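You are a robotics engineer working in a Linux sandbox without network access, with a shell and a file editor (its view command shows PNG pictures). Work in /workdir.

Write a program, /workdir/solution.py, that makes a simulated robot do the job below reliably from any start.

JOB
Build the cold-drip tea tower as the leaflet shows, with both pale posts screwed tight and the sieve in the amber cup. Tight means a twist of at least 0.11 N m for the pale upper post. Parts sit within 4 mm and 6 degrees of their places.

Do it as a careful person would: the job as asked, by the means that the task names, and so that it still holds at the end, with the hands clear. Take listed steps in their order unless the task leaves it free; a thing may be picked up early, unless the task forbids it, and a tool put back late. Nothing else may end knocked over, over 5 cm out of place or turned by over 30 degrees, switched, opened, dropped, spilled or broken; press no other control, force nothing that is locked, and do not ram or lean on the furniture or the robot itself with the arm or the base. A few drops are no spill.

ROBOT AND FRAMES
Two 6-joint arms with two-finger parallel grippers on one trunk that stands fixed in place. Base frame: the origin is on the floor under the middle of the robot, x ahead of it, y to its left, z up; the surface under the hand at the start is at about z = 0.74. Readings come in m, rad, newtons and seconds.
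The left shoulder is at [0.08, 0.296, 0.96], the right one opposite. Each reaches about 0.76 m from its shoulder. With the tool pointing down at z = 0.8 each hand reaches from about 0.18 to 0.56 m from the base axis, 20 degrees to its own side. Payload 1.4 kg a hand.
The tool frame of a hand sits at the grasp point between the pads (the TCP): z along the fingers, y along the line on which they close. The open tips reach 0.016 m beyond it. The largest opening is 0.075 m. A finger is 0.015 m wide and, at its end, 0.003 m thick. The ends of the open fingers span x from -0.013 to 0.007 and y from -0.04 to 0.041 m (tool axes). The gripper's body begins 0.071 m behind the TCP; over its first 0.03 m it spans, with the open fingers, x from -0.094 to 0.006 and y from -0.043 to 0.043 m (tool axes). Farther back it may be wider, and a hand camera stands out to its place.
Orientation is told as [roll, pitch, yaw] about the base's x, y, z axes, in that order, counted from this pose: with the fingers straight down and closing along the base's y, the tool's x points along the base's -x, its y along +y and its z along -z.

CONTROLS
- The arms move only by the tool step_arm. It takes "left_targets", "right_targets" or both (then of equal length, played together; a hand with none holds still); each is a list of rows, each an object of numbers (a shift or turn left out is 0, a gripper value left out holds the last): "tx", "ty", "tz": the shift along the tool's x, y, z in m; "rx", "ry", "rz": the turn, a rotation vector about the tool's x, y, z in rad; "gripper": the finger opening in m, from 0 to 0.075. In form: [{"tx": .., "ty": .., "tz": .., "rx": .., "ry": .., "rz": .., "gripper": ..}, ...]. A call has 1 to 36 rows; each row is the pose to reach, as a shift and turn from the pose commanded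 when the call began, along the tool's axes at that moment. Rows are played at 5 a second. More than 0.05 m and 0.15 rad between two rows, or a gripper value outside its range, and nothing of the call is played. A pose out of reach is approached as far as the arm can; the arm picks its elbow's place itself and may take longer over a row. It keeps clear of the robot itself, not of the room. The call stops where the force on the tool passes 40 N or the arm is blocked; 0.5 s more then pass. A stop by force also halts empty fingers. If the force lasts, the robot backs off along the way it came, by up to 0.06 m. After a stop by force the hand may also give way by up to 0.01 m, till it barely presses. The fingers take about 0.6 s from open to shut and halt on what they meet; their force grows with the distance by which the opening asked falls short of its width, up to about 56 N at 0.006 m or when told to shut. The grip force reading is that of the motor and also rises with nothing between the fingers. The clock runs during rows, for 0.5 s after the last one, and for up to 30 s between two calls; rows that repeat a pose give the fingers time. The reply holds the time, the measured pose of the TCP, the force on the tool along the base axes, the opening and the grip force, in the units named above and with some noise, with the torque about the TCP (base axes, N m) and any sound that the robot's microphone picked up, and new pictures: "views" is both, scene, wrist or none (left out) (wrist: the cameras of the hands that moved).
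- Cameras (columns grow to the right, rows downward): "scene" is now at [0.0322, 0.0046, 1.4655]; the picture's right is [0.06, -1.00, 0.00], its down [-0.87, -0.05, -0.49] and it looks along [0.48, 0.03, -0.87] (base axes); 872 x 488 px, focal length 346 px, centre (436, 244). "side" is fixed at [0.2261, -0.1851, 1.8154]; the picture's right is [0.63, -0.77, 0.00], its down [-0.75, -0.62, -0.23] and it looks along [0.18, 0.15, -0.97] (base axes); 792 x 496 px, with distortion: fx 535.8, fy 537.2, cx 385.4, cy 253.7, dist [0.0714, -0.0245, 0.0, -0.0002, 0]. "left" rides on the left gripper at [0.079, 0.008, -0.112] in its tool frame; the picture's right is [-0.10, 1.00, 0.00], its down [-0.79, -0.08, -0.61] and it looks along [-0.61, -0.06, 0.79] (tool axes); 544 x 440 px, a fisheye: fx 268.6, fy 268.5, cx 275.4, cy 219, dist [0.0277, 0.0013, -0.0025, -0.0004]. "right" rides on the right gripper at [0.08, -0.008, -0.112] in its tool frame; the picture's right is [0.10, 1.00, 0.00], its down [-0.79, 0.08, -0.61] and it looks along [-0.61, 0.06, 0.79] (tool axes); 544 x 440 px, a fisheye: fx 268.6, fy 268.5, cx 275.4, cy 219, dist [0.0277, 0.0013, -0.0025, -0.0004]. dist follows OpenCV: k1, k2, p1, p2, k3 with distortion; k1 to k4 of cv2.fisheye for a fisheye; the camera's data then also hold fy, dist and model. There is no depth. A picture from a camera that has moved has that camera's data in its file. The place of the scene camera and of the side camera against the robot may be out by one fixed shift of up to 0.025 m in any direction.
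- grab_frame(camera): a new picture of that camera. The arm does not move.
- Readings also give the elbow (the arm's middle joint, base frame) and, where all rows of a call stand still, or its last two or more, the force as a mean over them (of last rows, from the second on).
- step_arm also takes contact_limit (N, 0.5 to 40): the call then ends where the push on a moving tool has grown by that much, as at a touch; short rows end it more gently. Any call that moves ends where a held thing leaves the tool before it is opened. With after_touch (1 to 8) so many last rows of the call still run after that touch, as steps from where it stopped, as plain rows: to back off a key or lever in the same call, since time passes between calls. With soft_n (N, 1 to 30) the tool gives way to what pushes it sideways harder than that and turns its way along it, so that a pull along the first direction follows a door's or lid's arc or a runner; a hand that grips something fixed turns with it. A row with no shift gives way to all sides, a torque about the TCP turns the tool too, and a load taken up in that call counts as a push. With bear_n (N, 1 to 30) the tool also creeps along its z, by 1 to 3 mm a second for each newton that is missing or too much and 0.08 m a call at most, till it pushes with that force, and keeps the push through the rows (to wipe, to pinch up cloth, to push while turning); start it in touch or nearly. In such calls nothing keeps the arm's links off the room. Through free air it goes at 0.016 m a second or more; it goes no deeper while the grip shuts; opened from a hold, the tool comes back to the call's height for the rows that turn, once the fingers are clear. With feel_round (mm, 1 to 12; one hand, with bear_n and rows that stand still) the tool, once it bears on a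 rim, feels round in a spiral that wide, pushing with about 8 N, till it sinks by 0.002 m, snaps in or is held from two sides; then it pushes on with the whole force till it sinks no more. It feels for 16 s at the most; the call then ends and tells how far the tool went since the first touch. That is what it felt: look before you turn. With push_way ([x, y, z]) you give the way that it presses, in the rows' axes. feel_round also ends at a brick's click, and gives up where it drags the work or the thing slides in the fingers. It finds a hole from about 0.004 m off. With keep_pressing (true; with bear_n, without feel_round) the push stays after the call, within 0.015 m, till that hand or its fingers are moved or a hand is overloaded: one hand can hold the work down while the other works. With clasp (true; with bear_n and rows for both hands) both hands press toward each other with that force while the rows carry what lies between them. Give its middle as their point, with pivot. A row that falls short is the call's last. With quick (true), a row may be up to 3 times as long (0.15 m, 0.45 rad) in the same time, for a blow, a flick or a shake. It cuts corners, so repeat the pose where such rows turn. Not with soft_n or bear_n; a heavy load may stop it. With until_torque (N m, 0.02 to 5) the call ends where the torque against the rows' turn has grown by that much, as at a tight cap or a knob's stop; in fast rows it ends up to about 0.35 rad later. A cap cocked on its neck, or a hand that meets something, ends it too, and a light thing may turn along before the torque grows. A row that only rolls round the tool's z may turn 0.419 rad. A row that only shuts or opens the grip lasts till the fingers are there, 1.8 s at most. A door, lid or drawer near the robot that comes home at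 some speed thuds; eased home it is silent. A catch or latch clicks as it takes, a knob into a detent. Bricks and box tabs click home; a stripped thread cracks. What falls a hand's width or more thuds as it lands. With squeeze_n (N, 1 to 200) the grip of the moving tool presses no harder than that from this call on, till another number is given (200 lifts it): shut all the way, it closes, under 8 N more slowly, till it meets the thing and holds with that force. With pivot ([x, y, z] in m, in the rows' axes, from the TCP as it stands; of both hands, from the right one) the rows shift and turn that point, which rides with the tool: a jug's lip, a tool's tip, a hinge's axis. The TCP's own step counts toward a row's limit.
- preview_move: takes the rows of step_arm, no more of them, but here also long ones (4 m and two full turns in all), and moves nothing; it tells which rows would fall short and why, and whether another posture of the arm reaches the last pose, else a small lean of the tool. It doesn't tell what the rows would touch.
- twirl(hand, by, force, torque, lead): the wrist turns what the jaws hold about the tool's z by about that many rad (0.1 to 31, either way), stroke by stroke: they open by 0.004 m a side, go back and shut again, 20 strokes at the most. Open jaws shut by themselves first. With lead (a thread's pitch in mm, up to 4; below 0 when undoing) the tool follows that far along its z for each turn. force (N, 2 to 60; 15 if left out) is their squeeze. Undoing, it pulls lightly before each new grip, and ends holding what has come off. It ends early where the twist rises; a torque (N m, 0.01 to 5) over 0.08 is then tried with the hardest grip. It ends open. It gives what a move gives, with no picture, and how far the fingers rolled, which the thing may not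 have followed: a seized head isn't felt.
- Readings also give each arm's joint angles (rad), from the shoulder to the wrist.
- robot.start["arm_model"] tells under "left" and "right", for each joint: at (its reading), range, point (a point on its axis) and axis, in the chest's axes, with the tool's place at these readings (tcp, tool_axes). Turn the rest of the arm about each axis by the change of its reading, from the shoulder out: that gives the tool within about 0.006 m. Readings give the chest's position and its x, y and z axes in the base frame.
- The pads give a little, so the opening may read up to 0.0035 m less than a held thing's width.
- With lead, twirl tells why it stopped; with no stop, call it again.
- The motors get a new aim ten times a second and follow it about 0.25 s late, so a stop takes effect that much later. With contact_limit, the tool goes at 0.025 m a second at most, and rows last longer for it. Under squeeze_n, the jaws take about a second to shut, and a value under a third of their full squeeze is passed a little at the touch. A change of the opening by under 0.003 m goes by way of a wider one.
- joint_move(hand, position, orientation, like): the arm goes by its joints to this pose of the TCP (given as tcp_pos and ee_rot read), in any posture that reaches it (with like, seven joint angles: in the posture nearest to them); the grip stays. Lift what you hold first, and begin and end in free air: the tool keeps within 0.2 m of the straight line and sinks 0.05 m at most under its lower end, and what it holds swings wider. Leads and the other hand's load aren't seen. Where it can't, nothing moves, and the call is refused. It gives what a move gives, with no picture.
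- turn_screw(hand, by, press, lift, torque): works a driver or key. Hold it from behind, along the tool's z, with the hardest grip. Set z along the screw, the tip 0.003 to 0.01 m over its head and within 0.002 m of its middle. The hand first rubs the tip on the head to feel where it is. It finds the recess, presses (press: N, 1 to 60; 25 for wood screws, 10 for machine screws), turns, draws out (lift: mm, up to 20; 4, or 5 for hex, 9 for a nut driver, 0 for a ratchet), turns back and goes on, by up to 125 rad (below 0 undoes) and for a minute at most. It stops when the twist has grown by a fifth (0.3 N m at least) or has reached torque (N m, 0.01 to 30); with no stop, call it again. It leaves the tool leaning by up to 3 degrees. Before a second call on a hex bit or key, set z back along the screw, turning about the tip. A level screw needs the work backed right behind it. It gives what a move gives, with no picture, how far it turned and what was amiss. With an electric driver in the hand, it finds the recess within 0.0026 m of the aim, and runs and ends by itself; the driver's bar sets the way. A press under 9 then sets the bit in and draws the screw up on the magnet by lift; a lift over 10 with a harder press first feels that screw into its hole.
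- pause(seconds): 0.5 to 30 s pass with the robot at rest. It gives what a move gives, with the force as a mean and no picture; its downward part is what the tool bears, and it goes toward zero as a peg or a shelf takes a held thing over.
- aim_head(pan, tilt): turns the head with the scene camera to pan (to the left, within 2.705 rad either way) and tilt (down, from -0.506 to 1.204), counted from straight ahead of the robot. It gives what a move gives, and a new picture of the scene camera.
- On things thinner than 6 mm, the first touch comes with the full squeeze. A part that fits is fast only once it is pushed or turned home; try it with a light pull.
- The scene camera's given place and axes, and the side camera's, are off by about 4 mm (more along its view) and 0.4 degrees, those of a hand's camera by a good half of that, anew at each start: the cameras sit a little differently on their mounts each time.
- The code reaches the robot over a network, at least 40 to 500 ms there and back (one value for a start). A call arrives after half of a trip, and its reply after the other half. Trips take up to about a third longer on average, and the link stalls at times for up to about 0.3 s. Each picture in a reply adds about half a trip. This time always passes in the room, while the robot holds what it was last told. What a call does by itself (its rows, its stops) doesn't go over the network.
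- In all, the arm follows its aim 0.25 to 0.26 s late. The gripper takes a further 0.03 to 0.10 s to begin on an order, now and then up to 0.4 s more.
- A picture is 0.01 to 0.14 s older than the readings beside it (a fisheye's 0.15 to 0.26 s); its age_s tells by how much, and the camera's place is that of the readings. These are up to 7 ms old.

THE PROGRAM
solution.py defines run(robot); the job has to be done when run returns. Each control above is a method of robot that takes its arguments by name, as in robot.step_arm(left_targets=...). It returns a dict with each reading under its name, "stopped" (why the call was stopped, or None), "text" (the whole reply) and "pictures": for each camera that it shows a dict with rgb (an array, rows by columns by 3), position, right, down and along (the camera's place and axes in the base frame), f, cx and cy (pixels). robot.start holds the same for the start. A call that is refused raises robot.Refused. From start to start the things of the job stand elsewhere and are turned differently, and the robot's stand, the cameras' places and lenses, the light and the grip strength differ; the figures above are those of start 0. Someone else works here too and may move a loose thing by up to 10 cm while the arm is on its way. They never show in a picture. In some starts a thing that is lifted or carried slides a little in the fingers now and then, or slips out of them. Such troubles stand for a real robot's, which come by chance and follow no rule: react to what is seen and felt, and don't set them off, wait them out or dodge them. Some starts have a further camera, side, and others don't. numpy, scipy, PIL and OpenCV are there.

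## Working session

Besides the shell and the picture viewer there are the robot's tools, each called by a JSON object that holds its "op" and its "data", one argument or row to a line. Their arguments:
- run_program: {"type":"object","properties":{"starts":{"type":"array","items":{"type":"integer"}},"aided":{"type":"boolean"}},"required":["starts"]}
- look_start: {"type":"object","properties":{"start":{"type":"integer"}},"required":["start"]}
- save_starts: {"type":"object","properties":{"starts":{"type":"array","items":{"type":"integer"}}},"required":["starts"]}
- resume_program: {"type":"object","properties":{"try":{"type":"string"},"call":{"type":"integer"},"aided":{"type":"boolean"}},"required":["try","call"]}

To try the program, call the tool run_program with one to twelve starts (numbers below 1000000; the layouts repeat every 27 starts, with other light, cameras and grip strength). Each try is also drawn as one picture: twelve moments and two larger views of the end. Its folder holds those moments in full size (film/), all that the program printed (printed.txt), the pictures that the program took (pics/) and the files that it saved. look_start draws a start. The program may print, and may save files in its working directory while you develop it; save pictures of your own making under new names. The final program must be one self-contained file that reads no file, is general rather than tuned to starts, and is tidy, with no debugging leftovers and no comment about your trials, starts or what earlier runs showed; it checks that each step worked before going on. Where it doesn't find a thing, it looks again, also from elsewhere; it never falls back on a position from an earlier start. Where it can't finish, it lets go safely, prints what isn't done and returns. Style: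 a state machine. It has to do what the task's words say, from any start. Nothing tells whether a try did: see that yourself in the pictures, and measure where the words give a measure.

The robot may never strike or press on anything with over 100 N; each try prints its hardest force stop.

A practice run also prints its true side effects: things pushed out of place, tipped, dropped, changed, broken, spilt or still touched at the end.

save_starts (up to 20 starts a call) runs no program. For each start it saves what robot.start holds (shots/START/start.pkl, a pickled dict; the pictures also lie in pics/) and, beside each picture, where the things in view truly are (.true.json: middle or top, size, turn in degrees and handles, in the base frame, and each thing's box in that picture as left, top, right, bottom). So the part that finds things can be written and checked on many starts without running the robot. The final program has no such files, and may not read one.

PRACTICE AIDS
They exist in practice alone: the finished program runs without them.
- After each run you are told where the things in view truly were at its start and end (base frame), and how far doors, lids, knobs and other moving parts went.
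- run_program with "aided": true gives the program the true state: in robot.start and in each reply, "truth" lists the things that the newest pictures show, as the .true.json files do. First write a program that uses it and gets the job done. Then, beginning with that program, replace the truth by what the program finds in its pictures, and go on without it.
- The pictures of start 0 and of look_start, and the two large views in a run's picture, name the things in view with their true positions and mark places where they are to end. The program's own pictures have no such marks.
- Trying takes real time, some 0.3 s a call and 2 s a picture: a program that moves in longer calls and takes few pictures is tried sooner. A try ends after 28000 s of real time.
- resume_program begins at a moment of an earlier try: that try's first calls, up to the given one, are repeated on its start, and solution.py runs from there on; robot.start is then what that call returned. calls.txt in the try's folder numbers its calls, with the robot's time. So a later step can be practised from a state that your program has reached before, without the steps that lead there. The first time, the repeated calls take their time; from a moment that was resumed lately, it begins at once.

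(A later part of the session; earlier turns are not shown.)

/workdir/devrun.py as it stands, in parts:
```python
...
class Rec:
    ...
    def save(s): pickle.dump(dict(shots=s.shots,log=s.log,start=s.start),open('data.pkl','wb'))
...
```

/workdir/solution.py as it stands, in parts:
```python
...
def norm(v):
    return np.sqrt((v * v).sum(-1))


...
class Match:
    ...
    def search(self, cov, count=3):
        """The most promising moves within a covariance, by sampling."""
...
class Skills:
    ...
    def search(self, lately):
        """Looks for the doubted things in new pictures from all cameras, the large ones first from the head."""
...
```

View /workdir/runs/036_start3016/film.png

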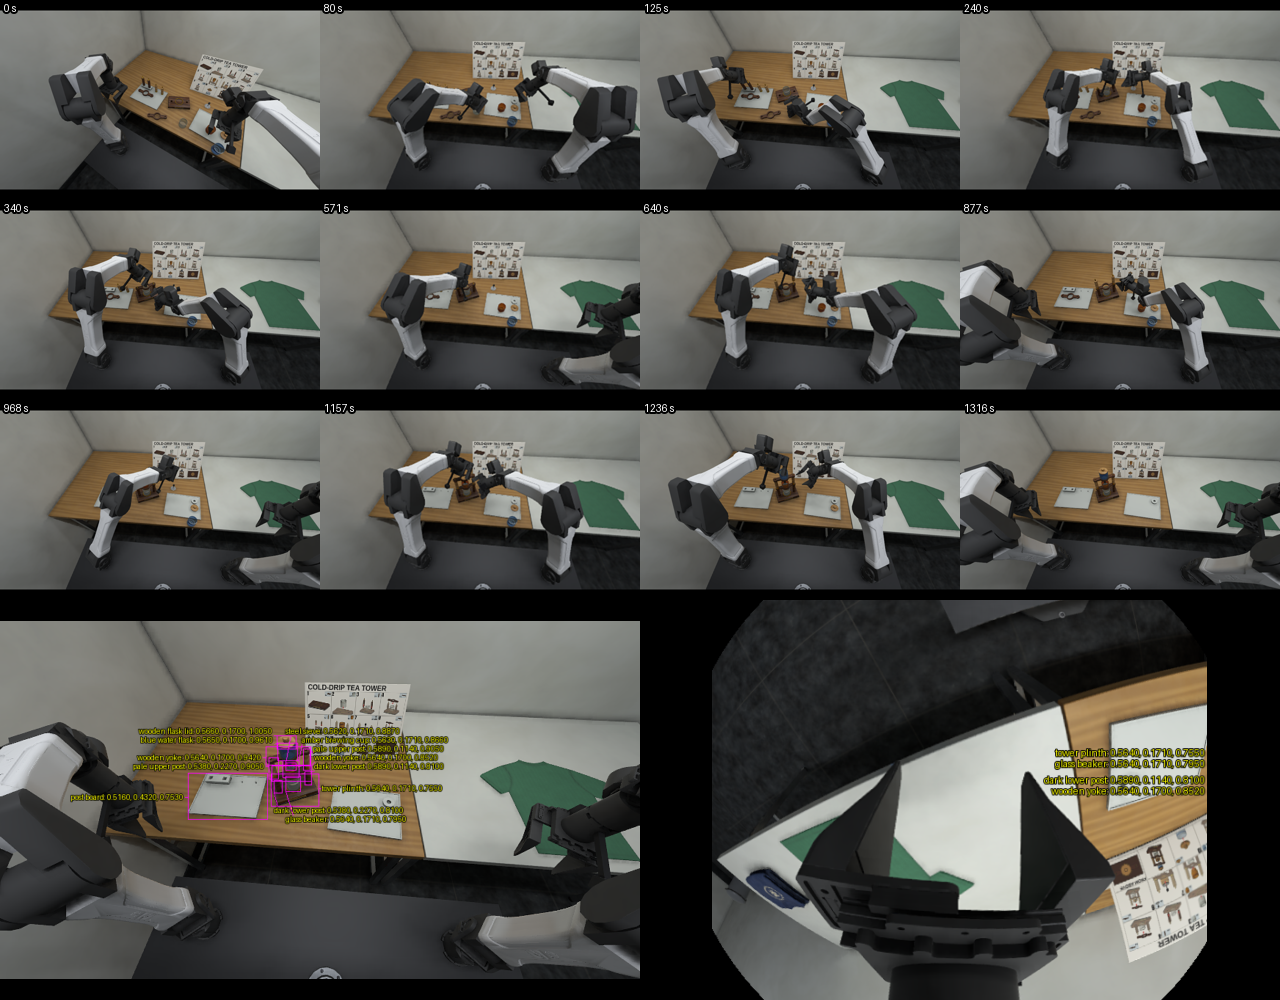

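{"op": "run_program", "data": {
  "starts": [4050,4079,4108,4136,4164,4193,4221,4249,4277,4309,4340,4372],
  "aided": false
}}

```text
start 4050: the program ran to its end; ended at 1224 s after 707 calls; force stops 0; side effects: none; picture: runs/037_start4050/film.png
truly, at the start (base frame, m): tower plinth middle [0.559, 0.061, 0.755], turned 113.0 degrees; dark lower post middle [0.531, 0.427, 0.811], turned -90.0 degrees; dark lower post middle [0.531, 0.367, 0.811], turned -90.0 degrees; wooden yoke middle [0.29, 0.253, 0.746], turned -103.0 degrees; wooden yoke middle [0.701, 0.307, 0.746], turned 91.0 degrees; glass beaker middle [0.595, -0.122, 0.769], turned 115.0 degrees; amber brewing cup middle [0.321, -0.096, 0.77], turned -152.0 degrees; steel sieve middle [0.617, -0.26, 0.765], turned 74.0 degrees; blue water flask middle [0.432, -0.284, 0.776], turned 86.0 degrees; wooden flask lid middle [0.351, 0.104, 0.754], turned -153.0 degrees; pale upper post middle [0.531, 0.297, 0.795], turned 90.0 degrees; pale upper post middle [0.531, 0.237, 0.795], turned 90.0 degrees; post board middle [0.466, 0.332, 0.753], turned -90.0 degrees; glassware board middle [0.466, -0.208, 0.75], turned -90.0 degrees
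truly, at the end (base frame, m): tower plinth middle [0.559, 0.061, 0.755], turned 113.0 degrees; dark lower post middle [0.534, 0.118, 0.81], turned -159.0 degrees; dark lower post middle [0.583, 0.005, 0.81], turned -158.0 degrees; wooden yoke middle [0.558, 0.061, 0.852], turned -66.0 degrees; wooden yoke middle [0.558, 0.062, 0.942], turned 113.0 degrees; glass beaker middle [0.559, 0.061, 0.795], turned 129.0 degrees; amber brewing cup middle [0.559, 0.062, 0.866], turned -47.0 degrees; steel sieve middle [0.559, 0.063, 0.887], turned 72.0 degrees; blue water flask middle [0.557, 0.062, 0.961], turned -29.0 degrees; wooden flask lid middle [0.557, 0.061, 1.005], turned -98.0 degrees; pale upper post middle [0.534, 0.118, 0.905], turned 51.0 degrees; pale upper post middle [0.583, 0.005, 0.905], turned 41.0 degrees; post board middle [0.466, 0.332, 0.753], turned -90.0 degrees; glassware board middle [0.466, -0.208, 0.75], turned -90.0 degrees
done: beaker
done: first dark post
done: second dark post
done: lower yoke
done: first pale post
done: second pale post
done: amber cup
done: sieve
done: upper yoke
done: blue flask
done: lid

start 4079: the program ran to its end; ended at 1297 s after 703 calls; force stops 0; side effects: none; picture: runs/037_start4079/film.png
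truly, at the start (base frame, m): tower plinth middle [0.453, 0.105, 0.755], turned -6.0 degrees; dark lower post middle [0.531, 0.427, 0.811], turned -90.0 degrees; dark lower post middle [0.531, 0.367, 0.811], turned -90.0 degrees; wooden yoke middle [0.318, 0.283, 0.746], turned -67.0 degrees; wooden yoke middle [0.466, 0.367, 0.754], turned -90.0 degrees; glass beaker middle [0.49, -0.038, 0.769], turned 168.0 degrees; amber brewing cup middle [0.627, -0.199, 0.77], turned 14.0 degrees; steel sieve middle [0.656, -0.066, 0.765], turned 5.0 degrees; blue water flask middle [0.311, -0.23, 0.776], turned 30.0 degrees; wooden flask lid middle [0.347, -0.017, 0.754], turned -136.0 degrees; pale upper post middle [0.531, 0.297, 0.795], turned 90.0 degrees; pale upper post middle [0.531, 0.237, 0.795], turned 90.0 degrees; glassware board middle [0.45, -0.227, 0.75], turned -97.0 degrees; post board middle [0.466, 0.332, 0.753], turned -90.0 degrees
truly, at the end (base frame, m): tower plinth middle [0.453, 0.105, 0.755], turned -6.0 degrees; dark lower post middle [0.392, 0.111, 0.81], turned -98.0 degrees; dark lower post middle [0.515, 0.098, 0.81], turned -98.0 degrees; wooden yoke middle [0.454, 0.104, 0.942], turned -6.0 degrees; wooden yoke middle [0.453, 0.104, 0.852], turned 174.0 degrees; glass beaker middle [0.453, 0.105, 0.795], turned -176.0 degrees; amber brewing cup middle [0.454, 0.104, 0.866], turned 81.0 degrees; steel sieve middle [0.454, 0.103, 0.887], turned 58.0 degrees; blue water flask middle [0.454, 0.104, 0.961], turned 69.0 degrees; wooden flask lid middle [0.455, 0.105, 1.005], turned -101.0 degrees; pale upper post middle [0.392, 0.111, 0.905], turned 38.0 degrees; pale upper post middle [0.515, 0.098, 0.905], turned 52.0 degrees; post board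 middle [0.466, 0.332, 0.753], turned -90.0 degrees; glassware board middle [0.45, -0.227, 0.75], turned -97.0 degrees
done: beaker
done: first dark post
done: second dark post
done: lower yoke
done: first pale post
done: second pale post
done: amber cup
done: sieve
done: upper yoke
done: blue flask
done: lid

start 4108: the program ran to its end; ended at 1121 s after 620 calls; force stops 0; side effects: none; picture: runs/037_start4108/film.png
truly, at the start (base frame, m): tower plinth middle [0.37, 0.025, 0.755], turned 0.0 degrees; dark lower post middle [0.471, 0.349, 0.811], turned -105.0 degrees; dark lower post middle [0.455, 0.291, 0.811], turned -105.0 degrees; wooden yoke middle [0.315, 0.255, 0.754], turned -105.0 degrees; wooden yoke middle [0.393, 0.307, 0.754], turned -105.0 degrees; glass beaker middle [0.416, -0.329, 0.777], turned -39.0 degrees; amber brewing cup middle [0.358, -0.422, 0.77], turned 155.0 degrees; steel sieve middle [0.599, -0.148, 0.765], turned 25.0 degrees; blue water flask middle [0.485, -0.085, 0.776], turned 86.0 degrees; wooden flask lid middle [0.586, -0.237, 0.754], turned 125.0 degrees; pale upper post middle [0.438, 0.223, 0.795], turned 75.0 degrees; pale upper post middle [0.423, 0.165, 0.795], turned 75.0 degrees; post board middle [0.384, 0.273, 0.753], turned -105.0 degrees; glassware board middle [0.416, -0.258, 0.75], turned -90.0 degrees
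truly, at the end (base frame, m): tower plinth middle [0.37, 0.025, 0.755], turned 0.0 degrees; dark lower post middle [0.432, 0.025, 0.81], turned 178.0 degrees; dark lower post middle [0.308, 0.025, 0.81], turned 178.0 degrees; wooden yoke middle [0.369, 0.025, 0.942], turned 179.0 degrees; wooden yoke middle [0.369, 0.025, 0.852], turned -180.0 degrees; glass beaker middle [0.37, 0.024, 0.795], turned 9.0 degrees; amber brewing cup middle [0.369, 0.024, 0.866], turned -106.0 degrees; steel sieve middle [0.37, 0.024, 0.887], turned 98.0 degrees; blue water flask middle [0.369, 0.025, 0.961], turned 106.0 degrees; wooden flask lid middle [0.37, 0.025, 1.005], turned 164.0 degrees; pale upper post middle [0.308, 0.025, 0.905], turned -17.0 degrees; pale upper post middle [0.432, 0.025, 0.905], turned 87.0 degrees; post board middle [0.384, 0.273, 0.753], turned -105.0 degrees; glassware board middle [0.416, -0.258, 0.75], turned -90.0 degrees
done: beaker
done: first dark post
done: second dark post
done: lower yoke
done: first pale post
done: second pale post
done: amber cup
done: sieve
done: upper yoke
done: blue flask
done: lid

start 4136: the program ran to its end; ended at 1150 s after 655 calls; force stops 0; side effects: none; picture: runs/037_start4136/film.png
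truly, at the start (base frame, m): tower plinth middle [0.393, 0.07, 0.755], turned -24.0 degrees; dark lower post middle [0.461, 0.449, 0.811], turned -85.0 degrees; dark lower post middle [0.466, 0.389, 0.811], turned -85.0 degrees; wooden yoke middle [0.345, 0.309, 0.754], turned -85.0 degrees; wooden yoke middle [0.401, 0.384, 0.754], turned -85.0 degrees; glass beaker middle [0.591, -0.097, 0.769], turned 30.0 degrees; amber brewing cup middle [0.361, -0.375, 0.77], turned 177.0 degrees; steel sieve middle [0.6, -0.277, 0.765], turned -172.0 degrees; blue water flask middle [0.277, -0.111, 0.776], turned 175.0 degrees; wooden flask lid middle [0.415, -0.27, 0.762], turned -115.0 degrees; pale upper post middle [0.472, 0.32, 0.795], turned 95.0 degrees; pale upper post middle [0.477, 0.26, 0.795], turned 95.0 degrees; glassware board middle [0.416, -0.208, 0.75], turned -90.0 degrees; post board middle [0.404, 0.349, 0.753], turned -85.0 degrees
truly, at the end (base frame, m): tower plinth middle [0.393, 0.07, 0.755], turned -24.0 degrees; dark lower post middle [0.337, 0.095, 0.81], turned 154.0 degrees; dark lower post middle [0.45, 0.045, 0.81], turned 155.0 degrees; wooden yoke middle [0.393, 0.07, 0.942], turned 156.0 degrees; wooden yoke middle [0.393, 0.07, 0.852], turned 156.0 degrees; glass beaker middle [0.393, 0.07, 0.795], turned 96.0 degrees; amber brewing cup middle [0.393, 0.07, 0.866], turned -155.0 degrees; steel sieve middle [0.393, 0.069, 0.887], turned -139.0 degrees; blue water flask middle [0.394, 0.07, 0.961], turned -150.0 degrees; wooden flask lid middle [0.394, 0.07, 1.005], turned -129.0 degrees; pale upper post middle [0.45, 0.045, 0.905], turned 82.0 degrees; pale upper post middle [0.337, 0.095, 0.905], turned 34.0 degrees; post board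 middle [0.404, 0.349, 0.753], turned -85.0 degrees; glassware board middle [0.416, -0.208, 0.75], turned -90.0 degrees
done: beaker
done: first dark post
done: second dark post
done: lower yoke
done: first pale post
done: second pale post
done: amber cup
done: sieve
done: upper yoke
done: blue flask
done: lid

start 4164: the program ran to its end; ended at 1229 s after 662 calls; force stops 0; side effects: none; picture: runs/037_start4164/film.png
truly, at the start (base frame, m): tower plinth middle [0.449, 0.016, 0.755], turned -91.0 degrees; dark lower post middle [0.453, 0.39, 0.811], turned -90.0 degrees; dark lower post middle [0.452, 0.33, 0.811], turned -90.0 degrees; wooden yoke middle [0.365, 0.299, 0.754], turned 96.0 degrees; wooden yoke middle [0.604, 0.203, 0.746], turned 60.0 degrees; glass beaker middle [0.332, 0.076, 0.769], turned -149.0 degrees; amber brewing cup middle [0.305, -0.035, 0.77], turned 75.0 degrees; steel sieve middle [0.263, -0.132, 0.765], turned 90.0 degrees; blue water flask middle [0.561, -0.234, 0.776], turned -26.0 degrees; wooden flask lid middle [0.47, -0.247, 0.762], turned -78.0 degrees; pale upper post middle [0.452, 0.26, 0.795], turned 90.0 degrees; pale upper post middle [0.452, 0.2, 0.795], turned 90.0 degrees; glassware board middle [0.416, -0.258, 0.75], turned -90.0 degrees; post board middle [0.387, 0.296, 0.753], turned -90.0 degrees
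truly, at the end (base frame, m): tower plinth middle [0.449, 0.016, 0.755], turned -91.0 degrees; dark lower post middle [0.449, -0.046, 0.81], turned -92.0 degrees; dark lower post middle [0.45, 0.078, 0.81], turned -92.0 degrees; wooden yoke middle [0.449, 0.016, 0.852], turned 89.0 degrees; wooden yoke middle [0.45, 0.016, 0.942], turned 89.0 degrees; glass beaker middle [0.451, 0.017, 0.795], turned -88.0 degrees; amber brewing cup middle [0.449, 0.016, 0.866], turned 171.0 degrees; steel sieve middle [0.45, 0.015, 0.887], turned -176.0 degrees; blue water flask middle [0.45, 0.016, 0.961], turned -4.0 degrees; wooden flask lid middle [0.451, 0.016, 1.005], turned 11.0 degrees; pale upper post middle [0.449, -0.046, 0.905], turned 75.0 degrees; pale upper post middle [0.45, 0.078, 0.905], turned 41.0 degrees; post board middle [0.387, 0.296, 0.753], turned -90.0 degrees; glassware board middle [0.416, -0.258, 0.75], turned -90.0 degrees
done: beaker
done: first dark post
done: second dark post
done: lower yoke
done: first pale post
done: second pale post
done: amber cup
done: sieve
done: upper yoke
done: blue flask
done: lid

start 4193: the program ran to its end; ended at 1149 s after 655 calls; force stops 0; side effects: none; picture: runs/037_start4193/film.png
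truly, at the start (base frame, m): tower plinth middle [0.549, 0.006, 0.755], turned 98.0 degrees; dark lower post middle [0.511, 0.362, 0.811], turned -89.0 degrees; dark lower post middle [0.513, 0.302, 0.811], turned -89.0 degrees; wooden yoke middle [0.387, 0.229, 0.754], turned -89.0 degrees; wooden yoke middle [0.448, 0.301, 0.754], turned -89.0 degrees; glass beaker middle [0.329, -0.134, 0.769], turned -13.0 degrees; amber brewing cup middle [0.44, -0.303, 0.778], turned -82.0 degrees; steel sieve middle [0.589, -0.326, 0.765], turned -82.0 degrees; blue water flask middle [0.44, -0.389, 0.787], turned -26.0 degrees; wooden flask lid middle [0.356, 0.027, 0.754], turned 8.0 degrees; pale upper post middle [0.514, 0.232, 0.795], turned 91.0 degrees; pale upper post middle [0.516, 0.172, 0.795], turned 91.0 degrees; glassware board middle [0.466, -0.258, 0.75], turned -90.0 degrees; post board middle [0.448, 0.266, 0.753], turned -89.0 degrees
truly, at the end (base frame, m): tower plinth middle [0.549, 0.006, 0.755], turned 98.0 degrees; dark lower post middle [0.558, -0.056, 0.81], turned -83.0 degrees; dark lower post middle [0.54, 0.067, 0.81], turned -84.0 degrees; wooden yoke middle [0.55, 0.005, 0.942], turned -82.0 degrees; wooden yoke middle [0.549, 0.005, 0.852], turned -81.0 degrees; glass beaker middle [0.551, 0.005, 0.795], turned 12.0 degrees; amber brewing cup middle [0.549, 0.005, 0.866], turned -23.0 degrees; steel sieve middle [0.548, 0.005, 0.887], turned -39.0 degrees; blue water flask middle [0.55, 0.005, 0.961], turned -28.0 degrees; wooden flask lid middle [0.55, 0.005, 1.005], turned -28.0 degrees; pale upper post middle [0.54, 0.067, 0.905], turned 98.0 degrees; pale upper post middle [0.558, -0.056, 0.905], turned 56.0 degrees; post board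 middle [0.448, 0.266, 0.753], turned -89.0 degrees; glassware board middle [0.466, -0.258, 0.75], turned -90.0 degrees
done: beaker
done: first dark post
done: second dark post
done: lower yoke
done: first pale post
done: second pale post
done: amber cup
done: sieve
done: upper yoke
done: blue flask
done: lid

start 4221: the program ran to its end; ended at 1081 s after 641 calls; force stops 0; side effects: none; picture: runs/037_start4221/film.png
truly, at the start (base frame, m): tower plinth middle [0.454, -0.004, 0.755], turned 47.0 degrees; dark lower post middle [0.49, 0.388, 0.811], turned -84.0 degrees; dark lower post middle [0.496, 0.328, 0.811], turned -84.0 degrees; wooden yoke middle [0.377, 0.246, 0.754], turned -84.0 degrees; wooden yoke middle [0.637, 0.291, 0.746], turned -117.0 degrees; glass beaker middle [0.538, -0.433, 0.769], turned 76.0 degrees; amber brewing cup middle [0.329, -0.209, 0.77], turned -23.0 degrees; steel sieve middle [0.608, -0.054, 0.765], turned -124.0 degrees; blue water flask middle [0.605, -0.247, 0.776], turned -173.0 degrees; wooden flask lid middle [0.451, -0.297, 0.762], turned -136.0 degrees; pale upper post middle [0.504, 0.259, 0.795], turned 96.0 degrees; pale upper post middle [0.51, 0.199, 0.795], turned 96.0 degrees; glassware board middle [0.466, -0.258, 0.75], turned -90.0 degrees; post board middle [0.435, 0.287, 0.753], turned -84.0 degrees
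truly, at the end (base frame, m): tower plinth middle [0.455, -0.004, 0.755], turned 47.0 degrees; dark lower post middle [0.413, -0.049, 0.81], turned -134.0 degrees; dark lower post middle [0.497, 0.042, 0.81], turned -134.0 degrees; wooden yoke middle [0.455, -0.004, 0.852], turned -132.0 degrees; wooden yoke middle [0.455, -0.003, 0.942], turned -133.0 degrees; glass beaker middle [0.454, -0.003, 0.795], turned 125.0 degrees; amber brewing cup middle [0.456, -0.004, 0.866], turned 8.0 degrees; steel sieve middle [0.456, -0.003, 0.887], turned 170.0 degrees; blue water flask middle [0.455, -0.002, 0.961], turned -126.0 degrees; wooden flask lid middle [0.455, -0.002, 1.005], turned -164.0 degrees; pale upper post middle [0.497, 0.042, 0.905], turned 93.0 degrees; pale upper post middle [0.413, -0.049, 0.905], turned 80.0 degrees; post board middle [0.435, 0.287, 0.753], turned -84.0 degrees; glassware board middle [0.466, -0.258, 0.75], turned -90.0 degrees
done: beaker
done: first dark post
done: second dark post
done: lower yoke
done: first pale post
done: second pale post
done: amber cup
done: sieve
done: upper yoke
done: blue flask
done: lid

start 4249: the program ran to its end; ended at 1327 s after 650 calls; force stops 0; side effects: none; picture: runs/037_start4249/film.png
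truly, at the start (base frame, m): tower plinth middle [0.554, -0.019, 0.755], turned 107.0 degrees; dark lower post middle [0.529, 0.334, 0.811], turned -94.0 degrees; dark lower post middle [0.524, 0.274, 0.811], turned -94.0 degrees; wooden yoke middle [0.375, -0.078, 0.746], turned 174.0 degrees; wooden yoke middle [0.412, 0.215, 0.754], turned 95.0 degrees; glass beaker middle [0.626, -0.318, 0.769], turned -119.0 degrees; amber brewing cup middle [0.39, -0.394, 0.778], turned -93.0 degrees; steel sieve middle [0.404, -0.326, 0.773], turned 7.0 degrees; blue water flask middle [0.575, -0.144, 0.771], turned -26.0 degrees; wooden flask lid middle [0.325, -0.229, 0.754], turned 32.0 degrees; pale upper post middle [0.519, 0.204, 0.795], turned 86.0 degrees; pale upper post middle [0.514, 0.144, 0.795], turned 86.0 degrees; glassware board middle [0.466, -0.308, 0.75], turned -90.0 degrees; post board middle [0.456, 0.244, 0.753], turned -94.0 degrees
truly, at the end (base frame, m): tower plinth middle [0.554, -0.019, 0.755], turned 107.0 degrees; dark lower post middle [0.572, -0.078, 0.81], turned -75.0 degrees; dark lower post middle [0.536, 0.04, 0.81], turned -75.0 degrees; wooden yoke middle [0.555, -0.019, 0.942], turned -73.0 degrees; wooden yoke middle [0.554, -0.02, 0.852], turned 107.0 degrees; glass beaker middle [0.554, -0.019, 0.795], turned -95.0 degrees; amber brewing cup middle [0.555, -0.02, 0.866], turned -116.0 degrees; steel sieve middle [0.556, -0.019, 0.887], turned -24.0 degrees; blue water flask middle [0.555, -0.019, 0.961], turned -107.0 degrees; wooden flask lid middle [0.556, -0.019, 1.005], turned -20.0 degrees; pale upper post middle [0.536, 0.04, 0.905], turned 46.0 degrees; pale upper post middle [0.572, -0.078, 0.905], turned 49.0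 degrees; glassware board middle [0.466, -0.308, 0.75], turned -90.0 degrees; post board middle [0.456, 0.244, 0.753], turned -94.0 degrees
done: beaker
done: first dark post
done: second dark post
done: lower yoke
done: first pale post
done: second pale post
done: amber cup
done: sieve
done: upper yoke
done: blue flask
done: lid

start 4277: the program ran to its end; ended at 1178 s after 701 calls; force stops 0; side effects: none; picture: runs/037_start4277/film.png
truly, at the start (base frame, m): tower plinth middle [0.468, -0.022, 0.755], turned -83.0 degrees; dark lower post middle [0.507, 0.331, 0.811], turned -97.0 degrees; dark lower post middle [0.5, 0.272, 0.811], turned -97.0 degrees; wooden yoke middle [0.625, -0.058, 0.746], turned 68.0 degrees; wooden yoke middle [0.721, 0.168, 0.746], turned 47.0 degrees; glass beaker middle [0.311, -0.262, 0.769], turned 158.0 degrees; amber brewing cup middle [0.325, -0.138, 0.77], turned 107.0 degrees; steel sieve middle [0.552, -0.483, 0.765], turned -179.0 degrees; blue water flask middle [0.469, -0.215, 0.784], turned -53.0 degrees; wooden flask lid middle [0.636, -0.25, 0.754], turned 2.0 degrees; pale upper post middle [0.491, 0.202, 0.795], turned 83.0 degrees; pale upper post middle [0.483, 0.143, 0.795], turned 83.0 degrees; glassware board middle [0.466, -0.308, 0.75], turned -90.0 degrees; post board middle [0.431, 0.245, 0.753], turned -97.0 degrees
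truly, at the end (base frame, m): tower plinth middle [0.468, -0.022, 0.755], turned -83.0 degrees; dark lower post middle [0.46, 0.039, 0.81], turned -175.0 degrees; dark lower post middle [0.476, -0.084, 0.81], turned -173.0 degrees; wooden yoke middle [0.468, -0.023, 0.852], turned 97.0 degrees; wooden yoke middle [0.468, -0.022, 0.942], turned 97.0 degrees; glass beaker middle [0.469, -0.022, 0.795], turned 17.0 degrees; amber brewing cup middle [0.468, -0.023, 0.866], turned 169.0 degrees; steel sieve middle [0.469, -0.023, 0.887], turned -172.0 degrees; blue water flask middle [0.468, -0.022, 0.961], turned -83.0 degrees; wooden flask lid middle [0.468, -0.022, 1.005], turned 11.0 degrees; pale upper post middle [0.476, -0.084, 0.905], turned 83.0 degrees; pale upper post middle [0.46, 0.039, 0.905], turned 78.0 degrees; glassware board middle [0.466, -0.308, 0.75], turned -90.0 degrees; post board middle [0.431, 0.245, 0.753], turned -97.0 degrees
done: beaker
done: first dark post
done: second dark post
done: lower yoke
done: first pale post
done: second pale post
done: amber cup
done: sieve
done: upper yoke
done: blue flask
done: lid

start 4309: the program ran to its end; ended at 1165 s after 650 calls; force stops 0; side effects: none; picture: runs/037_start4309/film.png
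truly, at the start (base frame, m): tower plinth middle [0.36, 0.017, 0.755], turned -59.0 degrees; dark lower post middle [0.431, 0.377, 0.811], turned -90.0 degrees; dark lower post middle [0.431, 0.317, 0.811], turned -90.0 degrees; wooden yoke middle [0.304, 0.247, 0.754], turned -90.0 degrees; wooden yoke middle [0.459, 0.556, 0.746], turned 5.0 degrees; glass beaker middle [0.33, -0.421, 0.769], turned 65.0 degrees; amber brewing cup middle [0.511, -0.289, 0.77], turned -97.0 degrees; steel sieve middle [0.222, -0.123, 0.765], turned -19.0 degrees; blue water flask middle [0.453, -0.187, 0.784], turned -156.0 degrees; wooden flask lid middle [0.342, -0.29, 0.762], turned -5.0 degrees; pale upper post middle [0.431, 0.247, 0.795], turned 90.0 degrees; pale upper post middle [0.431, 0.187, 0.795], turned 90.0 degrees; glassware board middle [0.366, -0.258, 0.75], turned -90.0 degrees; post board middle [0.366, 0.282, 0.753], turned -90.0 degrees; tower leaflet middle [0.686, -0.193, 0.873], turned -95.0 degrees
truly, at the end (base frame, m): tower plinth middle [0.36, 0.017, 0.755], turned -59.0 degrees; dark lower post middle [0.328, 0.07, 0.81], turned -151.0 degrees; dark lower post middle [0.392, -0.035, 0.81], turned -150.0 degrees; wooden yoke middle [0.359, 0.017, 0.942], turned -59.0 degrees; wooden yoke middle [0.36, 0.017, 0.852], turned -58.0 degrees; glass beaker middle [0.36, 0.017, 0.795], turned 71.0 degrees; amber brewing cup middle [0.36, 0.017, 0.866], turned 1.0 degrees; steel sieve middle [0.361, 0.016, 0.887], turned -106.0 degrees; blue water flask middle [0.359, 0.017, 0.961], turned -155.0 degrees; wooden flask lid middle [0.359, 0.017, 1.005], turned -35.0 degrees; pale upper post middle [0.392, -0.035, 0.905], turned 79.0 degrees; pale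 upper post middle [0.328, 0.07, 0.905], turned 72.0 degrees; post board middle [0.366, 0.282, 0.753], turned -90.0 degrees; glassware board middle [0.366, -0.258, 0.75], turned -90.0 degrees
done: beaker
done: first dark post
done: second dark post
done: lower yoke
done: first pale post
done: second pale post
trouble: not where it was: amber cup
done: amber cup
done: sieve
done: upper yoke
done: blue flask
done: lid

start 4340: the program ran to its end; ended at 1314 s after 706 calls; force stops 0; side effects: none; picture: runs/037_start4340/film.png
truly, at the start (base frame, m): tower plinth middle [0.578, 0.009, 0.755], turned 79.0 degrees; dark lower post middle [0.56, 0.369, 0.811], turned -86.0 degrees; dark lower post middle [0.564, 0.309, 0.811], turned -86.0 degrees; wooden yoke middle [0.441, 0.336, 0.756], turned -165.0 degrees; wooden yoke middle [0.503, 0.455, 0.746], turned 0.0 degrees; glass beaker middle [0.383, 0.022, 0.769], turned -158.0 degrees; amber brewing cup middle [0.468, -0.269, 0.778], turned 101.0 degrees; steel sieve middle [0.657, -0.198, 0.765], turned 55.0 degrees; blue water flask middle [0.55, -0.165, 0.784], turned 101.0 degrees; wooden flask lid middle [0.453, -0.347, 0.762], turned -174.0 degrees; pale upper post middle [0.569, 0.239, 0.795], turned 94.0 degrees; pale upper post middle [0.573, 0.179, 0.795], turned 94.0 degrees; glassware board middle [0.501, -0.249, 0.75], turned -96.0 degrees; post board middle [0.501, 0.27, 0.753], turned -86.0 degrees
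truly, at the end (base frame, m): tower plinth middle [0.578, 0.009, 0.755], turned 79.0 degrees; dark lower post middle [0.566, -0.052, 0.81], turned -102.0 degrees; dark lower post middle [0.589, 0.07, 0.81], turned -103.0 degrees; wooden yoke middle [0.578, 0.008, 0.852], turned 79.0 degrees; wooden yoke middle [0.578, 0.009, 0.942], turned -101.0 degrees; glass beaker middle [0.579, 0.008, 0.795], turned -104.0 degrees; amber brewing cup middle [0.577, 0.008, 0.866], turned 28.0 degrees; steel sieve middle [0.578, 0.009, 0.887], turned 14.0 degrees; blue water flask middle [0.579, 0.009, 0.961], turned 91.0 degrees; wooden flask lid middle [0.579, 0.009, 1.005], turned 176.0 degrees; pale upper post middle [0.566, -0.052, 0.905], turned 33.0 degrees; pale upper post middle [0.589, 0.07, 0.905], turned 46.0 degrees; glassware board middle [0.501, -0.249, 0.75], turned -96.0 degrees; post board middle [0.501, 0.27, 0.753], turned -86.0 degrees
done: beaker
done: first dark post
done: second dark post
done: lower yoke
done: first pale post
done: second pale post
done: amber cup
done: sieve
done: upper yoke
done: blue flask
done: lid

start 4372: the program ran to its end; ended at 1185 s after 665 calls; force stops 0; side effects: none; picture: runs/037_start4372/film.png
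truly, at the start (base frame, m): tower plinth middle [0.492, 0.154, 0.755], turned -18.0 degrees; dark lower post middle [0.45, 0.542, 0.811], turned -85.0 degrees; dark lower post middle [0.455, 0.482, 0.811], turned -85.0 degrees; wooden yoke middle [0.288, 0.237, 0.746], turned 142.0 degrees; wooden yoke middle [0.362, 0.407, 0.754], turned -94.0 degrees; glass beaker middle [0.396, -0.031, 0.777], turned 149.0 degrees; amber brewing cup middle [0.571, -0.077, 0.77], turned -136.0 degrees; steel sieve middle [0.341, 0.108, 0.765], turned -63.0 degrees; blue water flask middle [0.268, -0.123, 0.776], turned 131.0 degrees; wooden flask lid middle [0.263, -0.021, 0.754], turned -28.0 degrees; pale upper post middle [0.462, 0.412, 0.795], turned 95.0 degrees; pale upper post middle [0.468, 0.353, 0.795], turned 95.0 degrees; post board middle [0.394, 0.441, 0.753], turned -85.0 degrees; glassware board middle [0.416, -0.108, 0.75], turned -90.0 degrees
truly, at the end (base frame, m): tower plinth middle [0.527, 0.216, 0.755], turned -18.0 degrees; dark lower post middle [0.586, 0.197, 0.81], turned -110.0 degrees; dark lower post middle [0.468, 0.235, 0.81], turned -110.0 degrees; wooden yoke middle [0.527, 0.215, 0.942], turned 162.0 degrees; wooden yoke middle [0.527, 0.215, 0.852], turned 162.0 degrees; glass beaker middle [0.527, 0.215, 0.795], turned 179.0 degrees; amber brewing cup middle [0.526, 0.216, 0.866], turned -15.0 degrees; steel sieve middle [0.527, 0.216, 0.887], turned 28.0 degrees; blue water flask middle [0.528, 0.215, 0.961], turned -124.0 degrees; wooden flask lid middle [0.528, 0.216, 1.005], turned 75.0 degrees; pale upper post middle [0.586, 0.197, 0.905], turned 103.0 degrees; pale upper post middle [0.468, 0.235, 0.905], turned 71.0 degrees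; post board middle [0.394, 0.441, 0.753], turned -85.0 degrees
trouble: not where it was: plinth
trouble: not where it was: plinth
done: beaker
done: first dark post
done: second dark post
done: lower yoke
done: first pale post
done: second pale post
done: amber cup
done: sieve
done: upper yoke
done: blue flask
done: lid
```

```bash
cd /workdir && python3 - <<'E'
import numpy as np,glob,re
from PIL import Image,ImageDraw
R={4050:((559,61,113),[(534,118),(583,5)],[(558,61),(558,62),(559,61),(559,62),(559,63),(557,62),(557,61)]),
4079:((453,105,-6),[(392,111),(515,98)],[(454,104),(453,104),(453,105),(454,104),(454,103),(454,104),(455,105)]),
4108:((370,25,0),[(432,25),(308,25)],[(369,25),(369,25),(370,24),(369,24),(370,24),(369,25),(370,25)]),
4136:((393,70,-24),[(337,95),(450,45)],[(393,70),(393,70),(393,70),(393,70),(393,69),(394,70),(394,70)]),
4164:((449,16,-91),[(449,-46),(450,78)],[(449,16),(450,16),(451,17),(449,16),(450,15),(450,16),(451,16)]),
4193:((549,6,98),[(558,-56),(540,67)],[(550,5),(549,5),(551,5),(549,5),(548,5),(550,5),(550,5)]),
4221:((455,-4,47),[(413,-49),(497,42)],[(455,-4),(455,-3),(454,-3),(456,-4),(456,-3),(455,-2),(455,-2)]),
4249:((554,-19,107),[(572,-78),(536,40)],[(555,-19),(554,-20),(554,-19),(555,-20),(556,-19),(555,-19),(556,-19)]),
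4277:((468,-22,-83),[(460,39),(476,-84)],[(468,-23),(468,-22),(469,-22),(468,-23),(469,-23),(468,-22),(468,-22)]),
4309:((360,17,-59),[(328,70),(392,-35)],[(359,17),(360,17),(360,17),(360,17),(361,16),(359,17),(359,17)]),
4340:((578,9,79),[(566,-52),(589,70)],[(578,8),(578,9),(579,8),(577,8),(578,9),(579,9),(579,9)]),
4372:((527,216,-18),[(586,197),(468,235)],[(527,215),(527,215),(527,215),(526,216),(527,216),(528,215),(528,216)])}
for k,((x,y,a),posts,mid) in R.items():
    c=np.array([x,y]); u=62*np.array([np.cos(np.radians(a)),np.sin(np.radians(a))])
    print(k,'posts %.1f mm'%max(min(np.linalg.norm(np.array(p)-c-s*u) for s in(1,-1)) for p in posts),'centre parts %.1f mm'%max(np.linalg.norm(np.array(p)-c) for p in mid))
fs=sorted(glob.glob('runs/037_start4372/pics/*_scene.png'),key=lambda f:int(re.search(r'(\d+)_scene',f).group(1)))[:9]
W=Image.new('RGB',(540*3,340*3))
for i,f in enumerate(fs):
    im=Image.open(f).convert('RGB').crop((130,20,670,360)); ImageDraw.Draw(im).text((5,5),f.split('/')[-1],fill='yellow'); W.paste(im,(540*(i%3),340*(i//3)))
W.save('tmp/plinth4372.png')
E
head -50 runs/037_start4372/calls.txt | tr '\n' ';'; echo; cmp solution.py solution_036.py && cmp solution.py runs/037_start4372/solution.py && echo "final file = tested file"; grep -H trouble runs/03[67]_*/printed.txt
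```

```text
4050 posts 1.1 mm centre parts 2.2 mm
4079 posts 0.8 mm centre parts 2.2 mm
4108 posts 0.0 mm centre parts 1.4 mm
4136 posts 0.7 mm centre parts 1.0 mm
4164 posts 1.1 mm centre parts 2.2 mm
4193 posts 0.7 mm centre parts 2.2 mm
4221 posts 0.7 mm centre parts 2.0 mm
4249 posts 0.3 mm centre parts 2.0 mm
4277 posts 0.7 mm centre parts 1.4 mm
4309 posts 1.1 mm centre parts 1.4 mm
4340 posts 0.8 mm centre parts 1.4 mm
4372 posts 0.2 mm centre parts 1.4 mm
1 1.6 s aim_head;2 3.8 s step_arm;3 7.6 s step_arm;4 8.7 s pause;5 8.8 s grab_frame;6 9.0 s grab_frame;7 9.1 s grab_frame;8 42.7 s step_arm;9 43.8 s pause;10 43.9 s grab_frame;11 44.1 s grab_frame;12 44.2 s grab_frame;13 56.7 s pause;14 56.8 s grab_frame;15 62.5 s step_arm;16 67.1 s step_arm;17 68.2 s pause;18 68.3 s grab_frame;19 69.9 s pause;20 70.0 s grab_frame;21 72.3 s step_arm;22 73.4 s pause;23 73.5 s grab_frame;24 75.3 s step_arm;25 76.4 s pause;26 76.5 s grab_frame;27 78.7 s step_arm;28 79.8 s step_arm;29 81.6 s step_arm;30 83.9 s step_arm;31 85.0 s pause;32 85.1 s grab_frame;33 88.1 s step_arm;34 94.6 s step_arm;35 95.7 s pause;36 95.8 s grab_frame;37 95.9 s grab_frame;38 100.0 s pause;39 101.1 s pause;40 101.2 s grab_frame;41 104.5 s pause;42 105.7 s pause;43 105.7 s grab_frame;44 108.2 s pause;45 108.3 s grab_frame;46 108.5 s grab_frame;47 108.6 s grab_frame;48 117.9 s step_arm;49 123.9 s step_arm;50 125.0 s pause;
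final file = tested file
runs/036_start3153/printed.txt:trouble: the way to the lid is not free
runs/036_start3160/printed.txt:trouble: not where it was: sieve
runs/036_start3235/printed.txt:trouble: not where it was: beaker
runs/036_start3266/printed.txt:trouble: not where it was: yoke
runs/037_start4309/printed.txt:trouble: not where it was: amber cup
runs/037_start4372/printed.txt:trouble: not where it was: plinth
runs/037_start4372/printed.txt:trouble: not where it was: plinth
```

View /workdir/tmp/plinth4372.png

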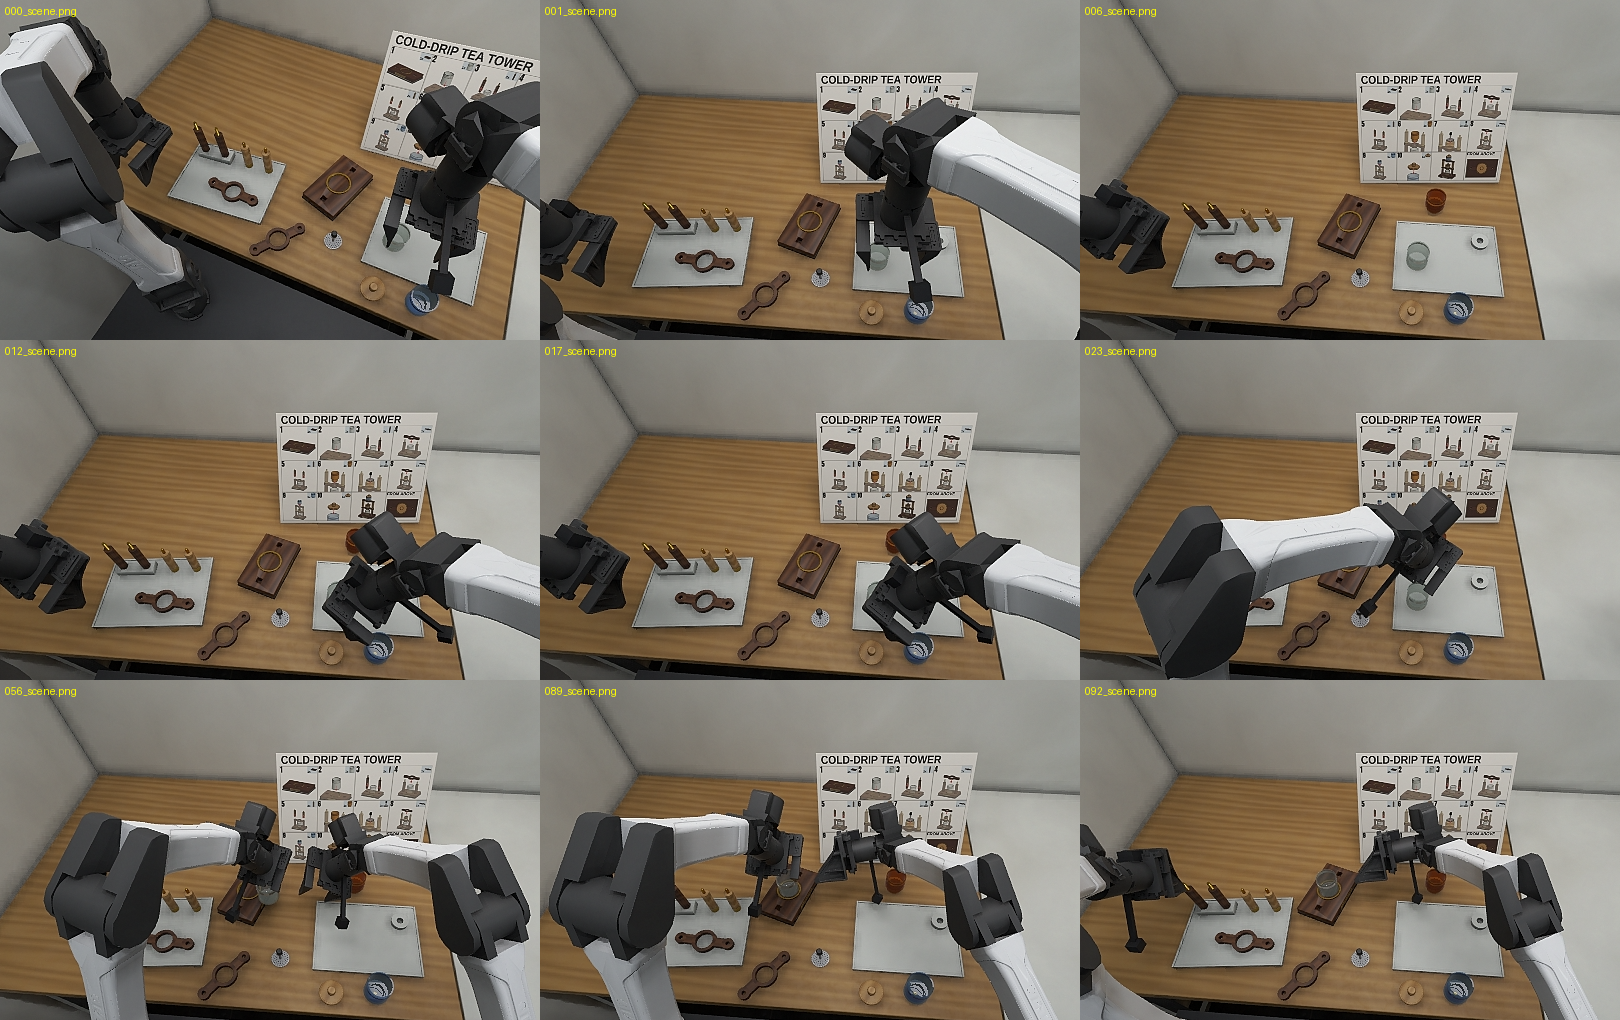

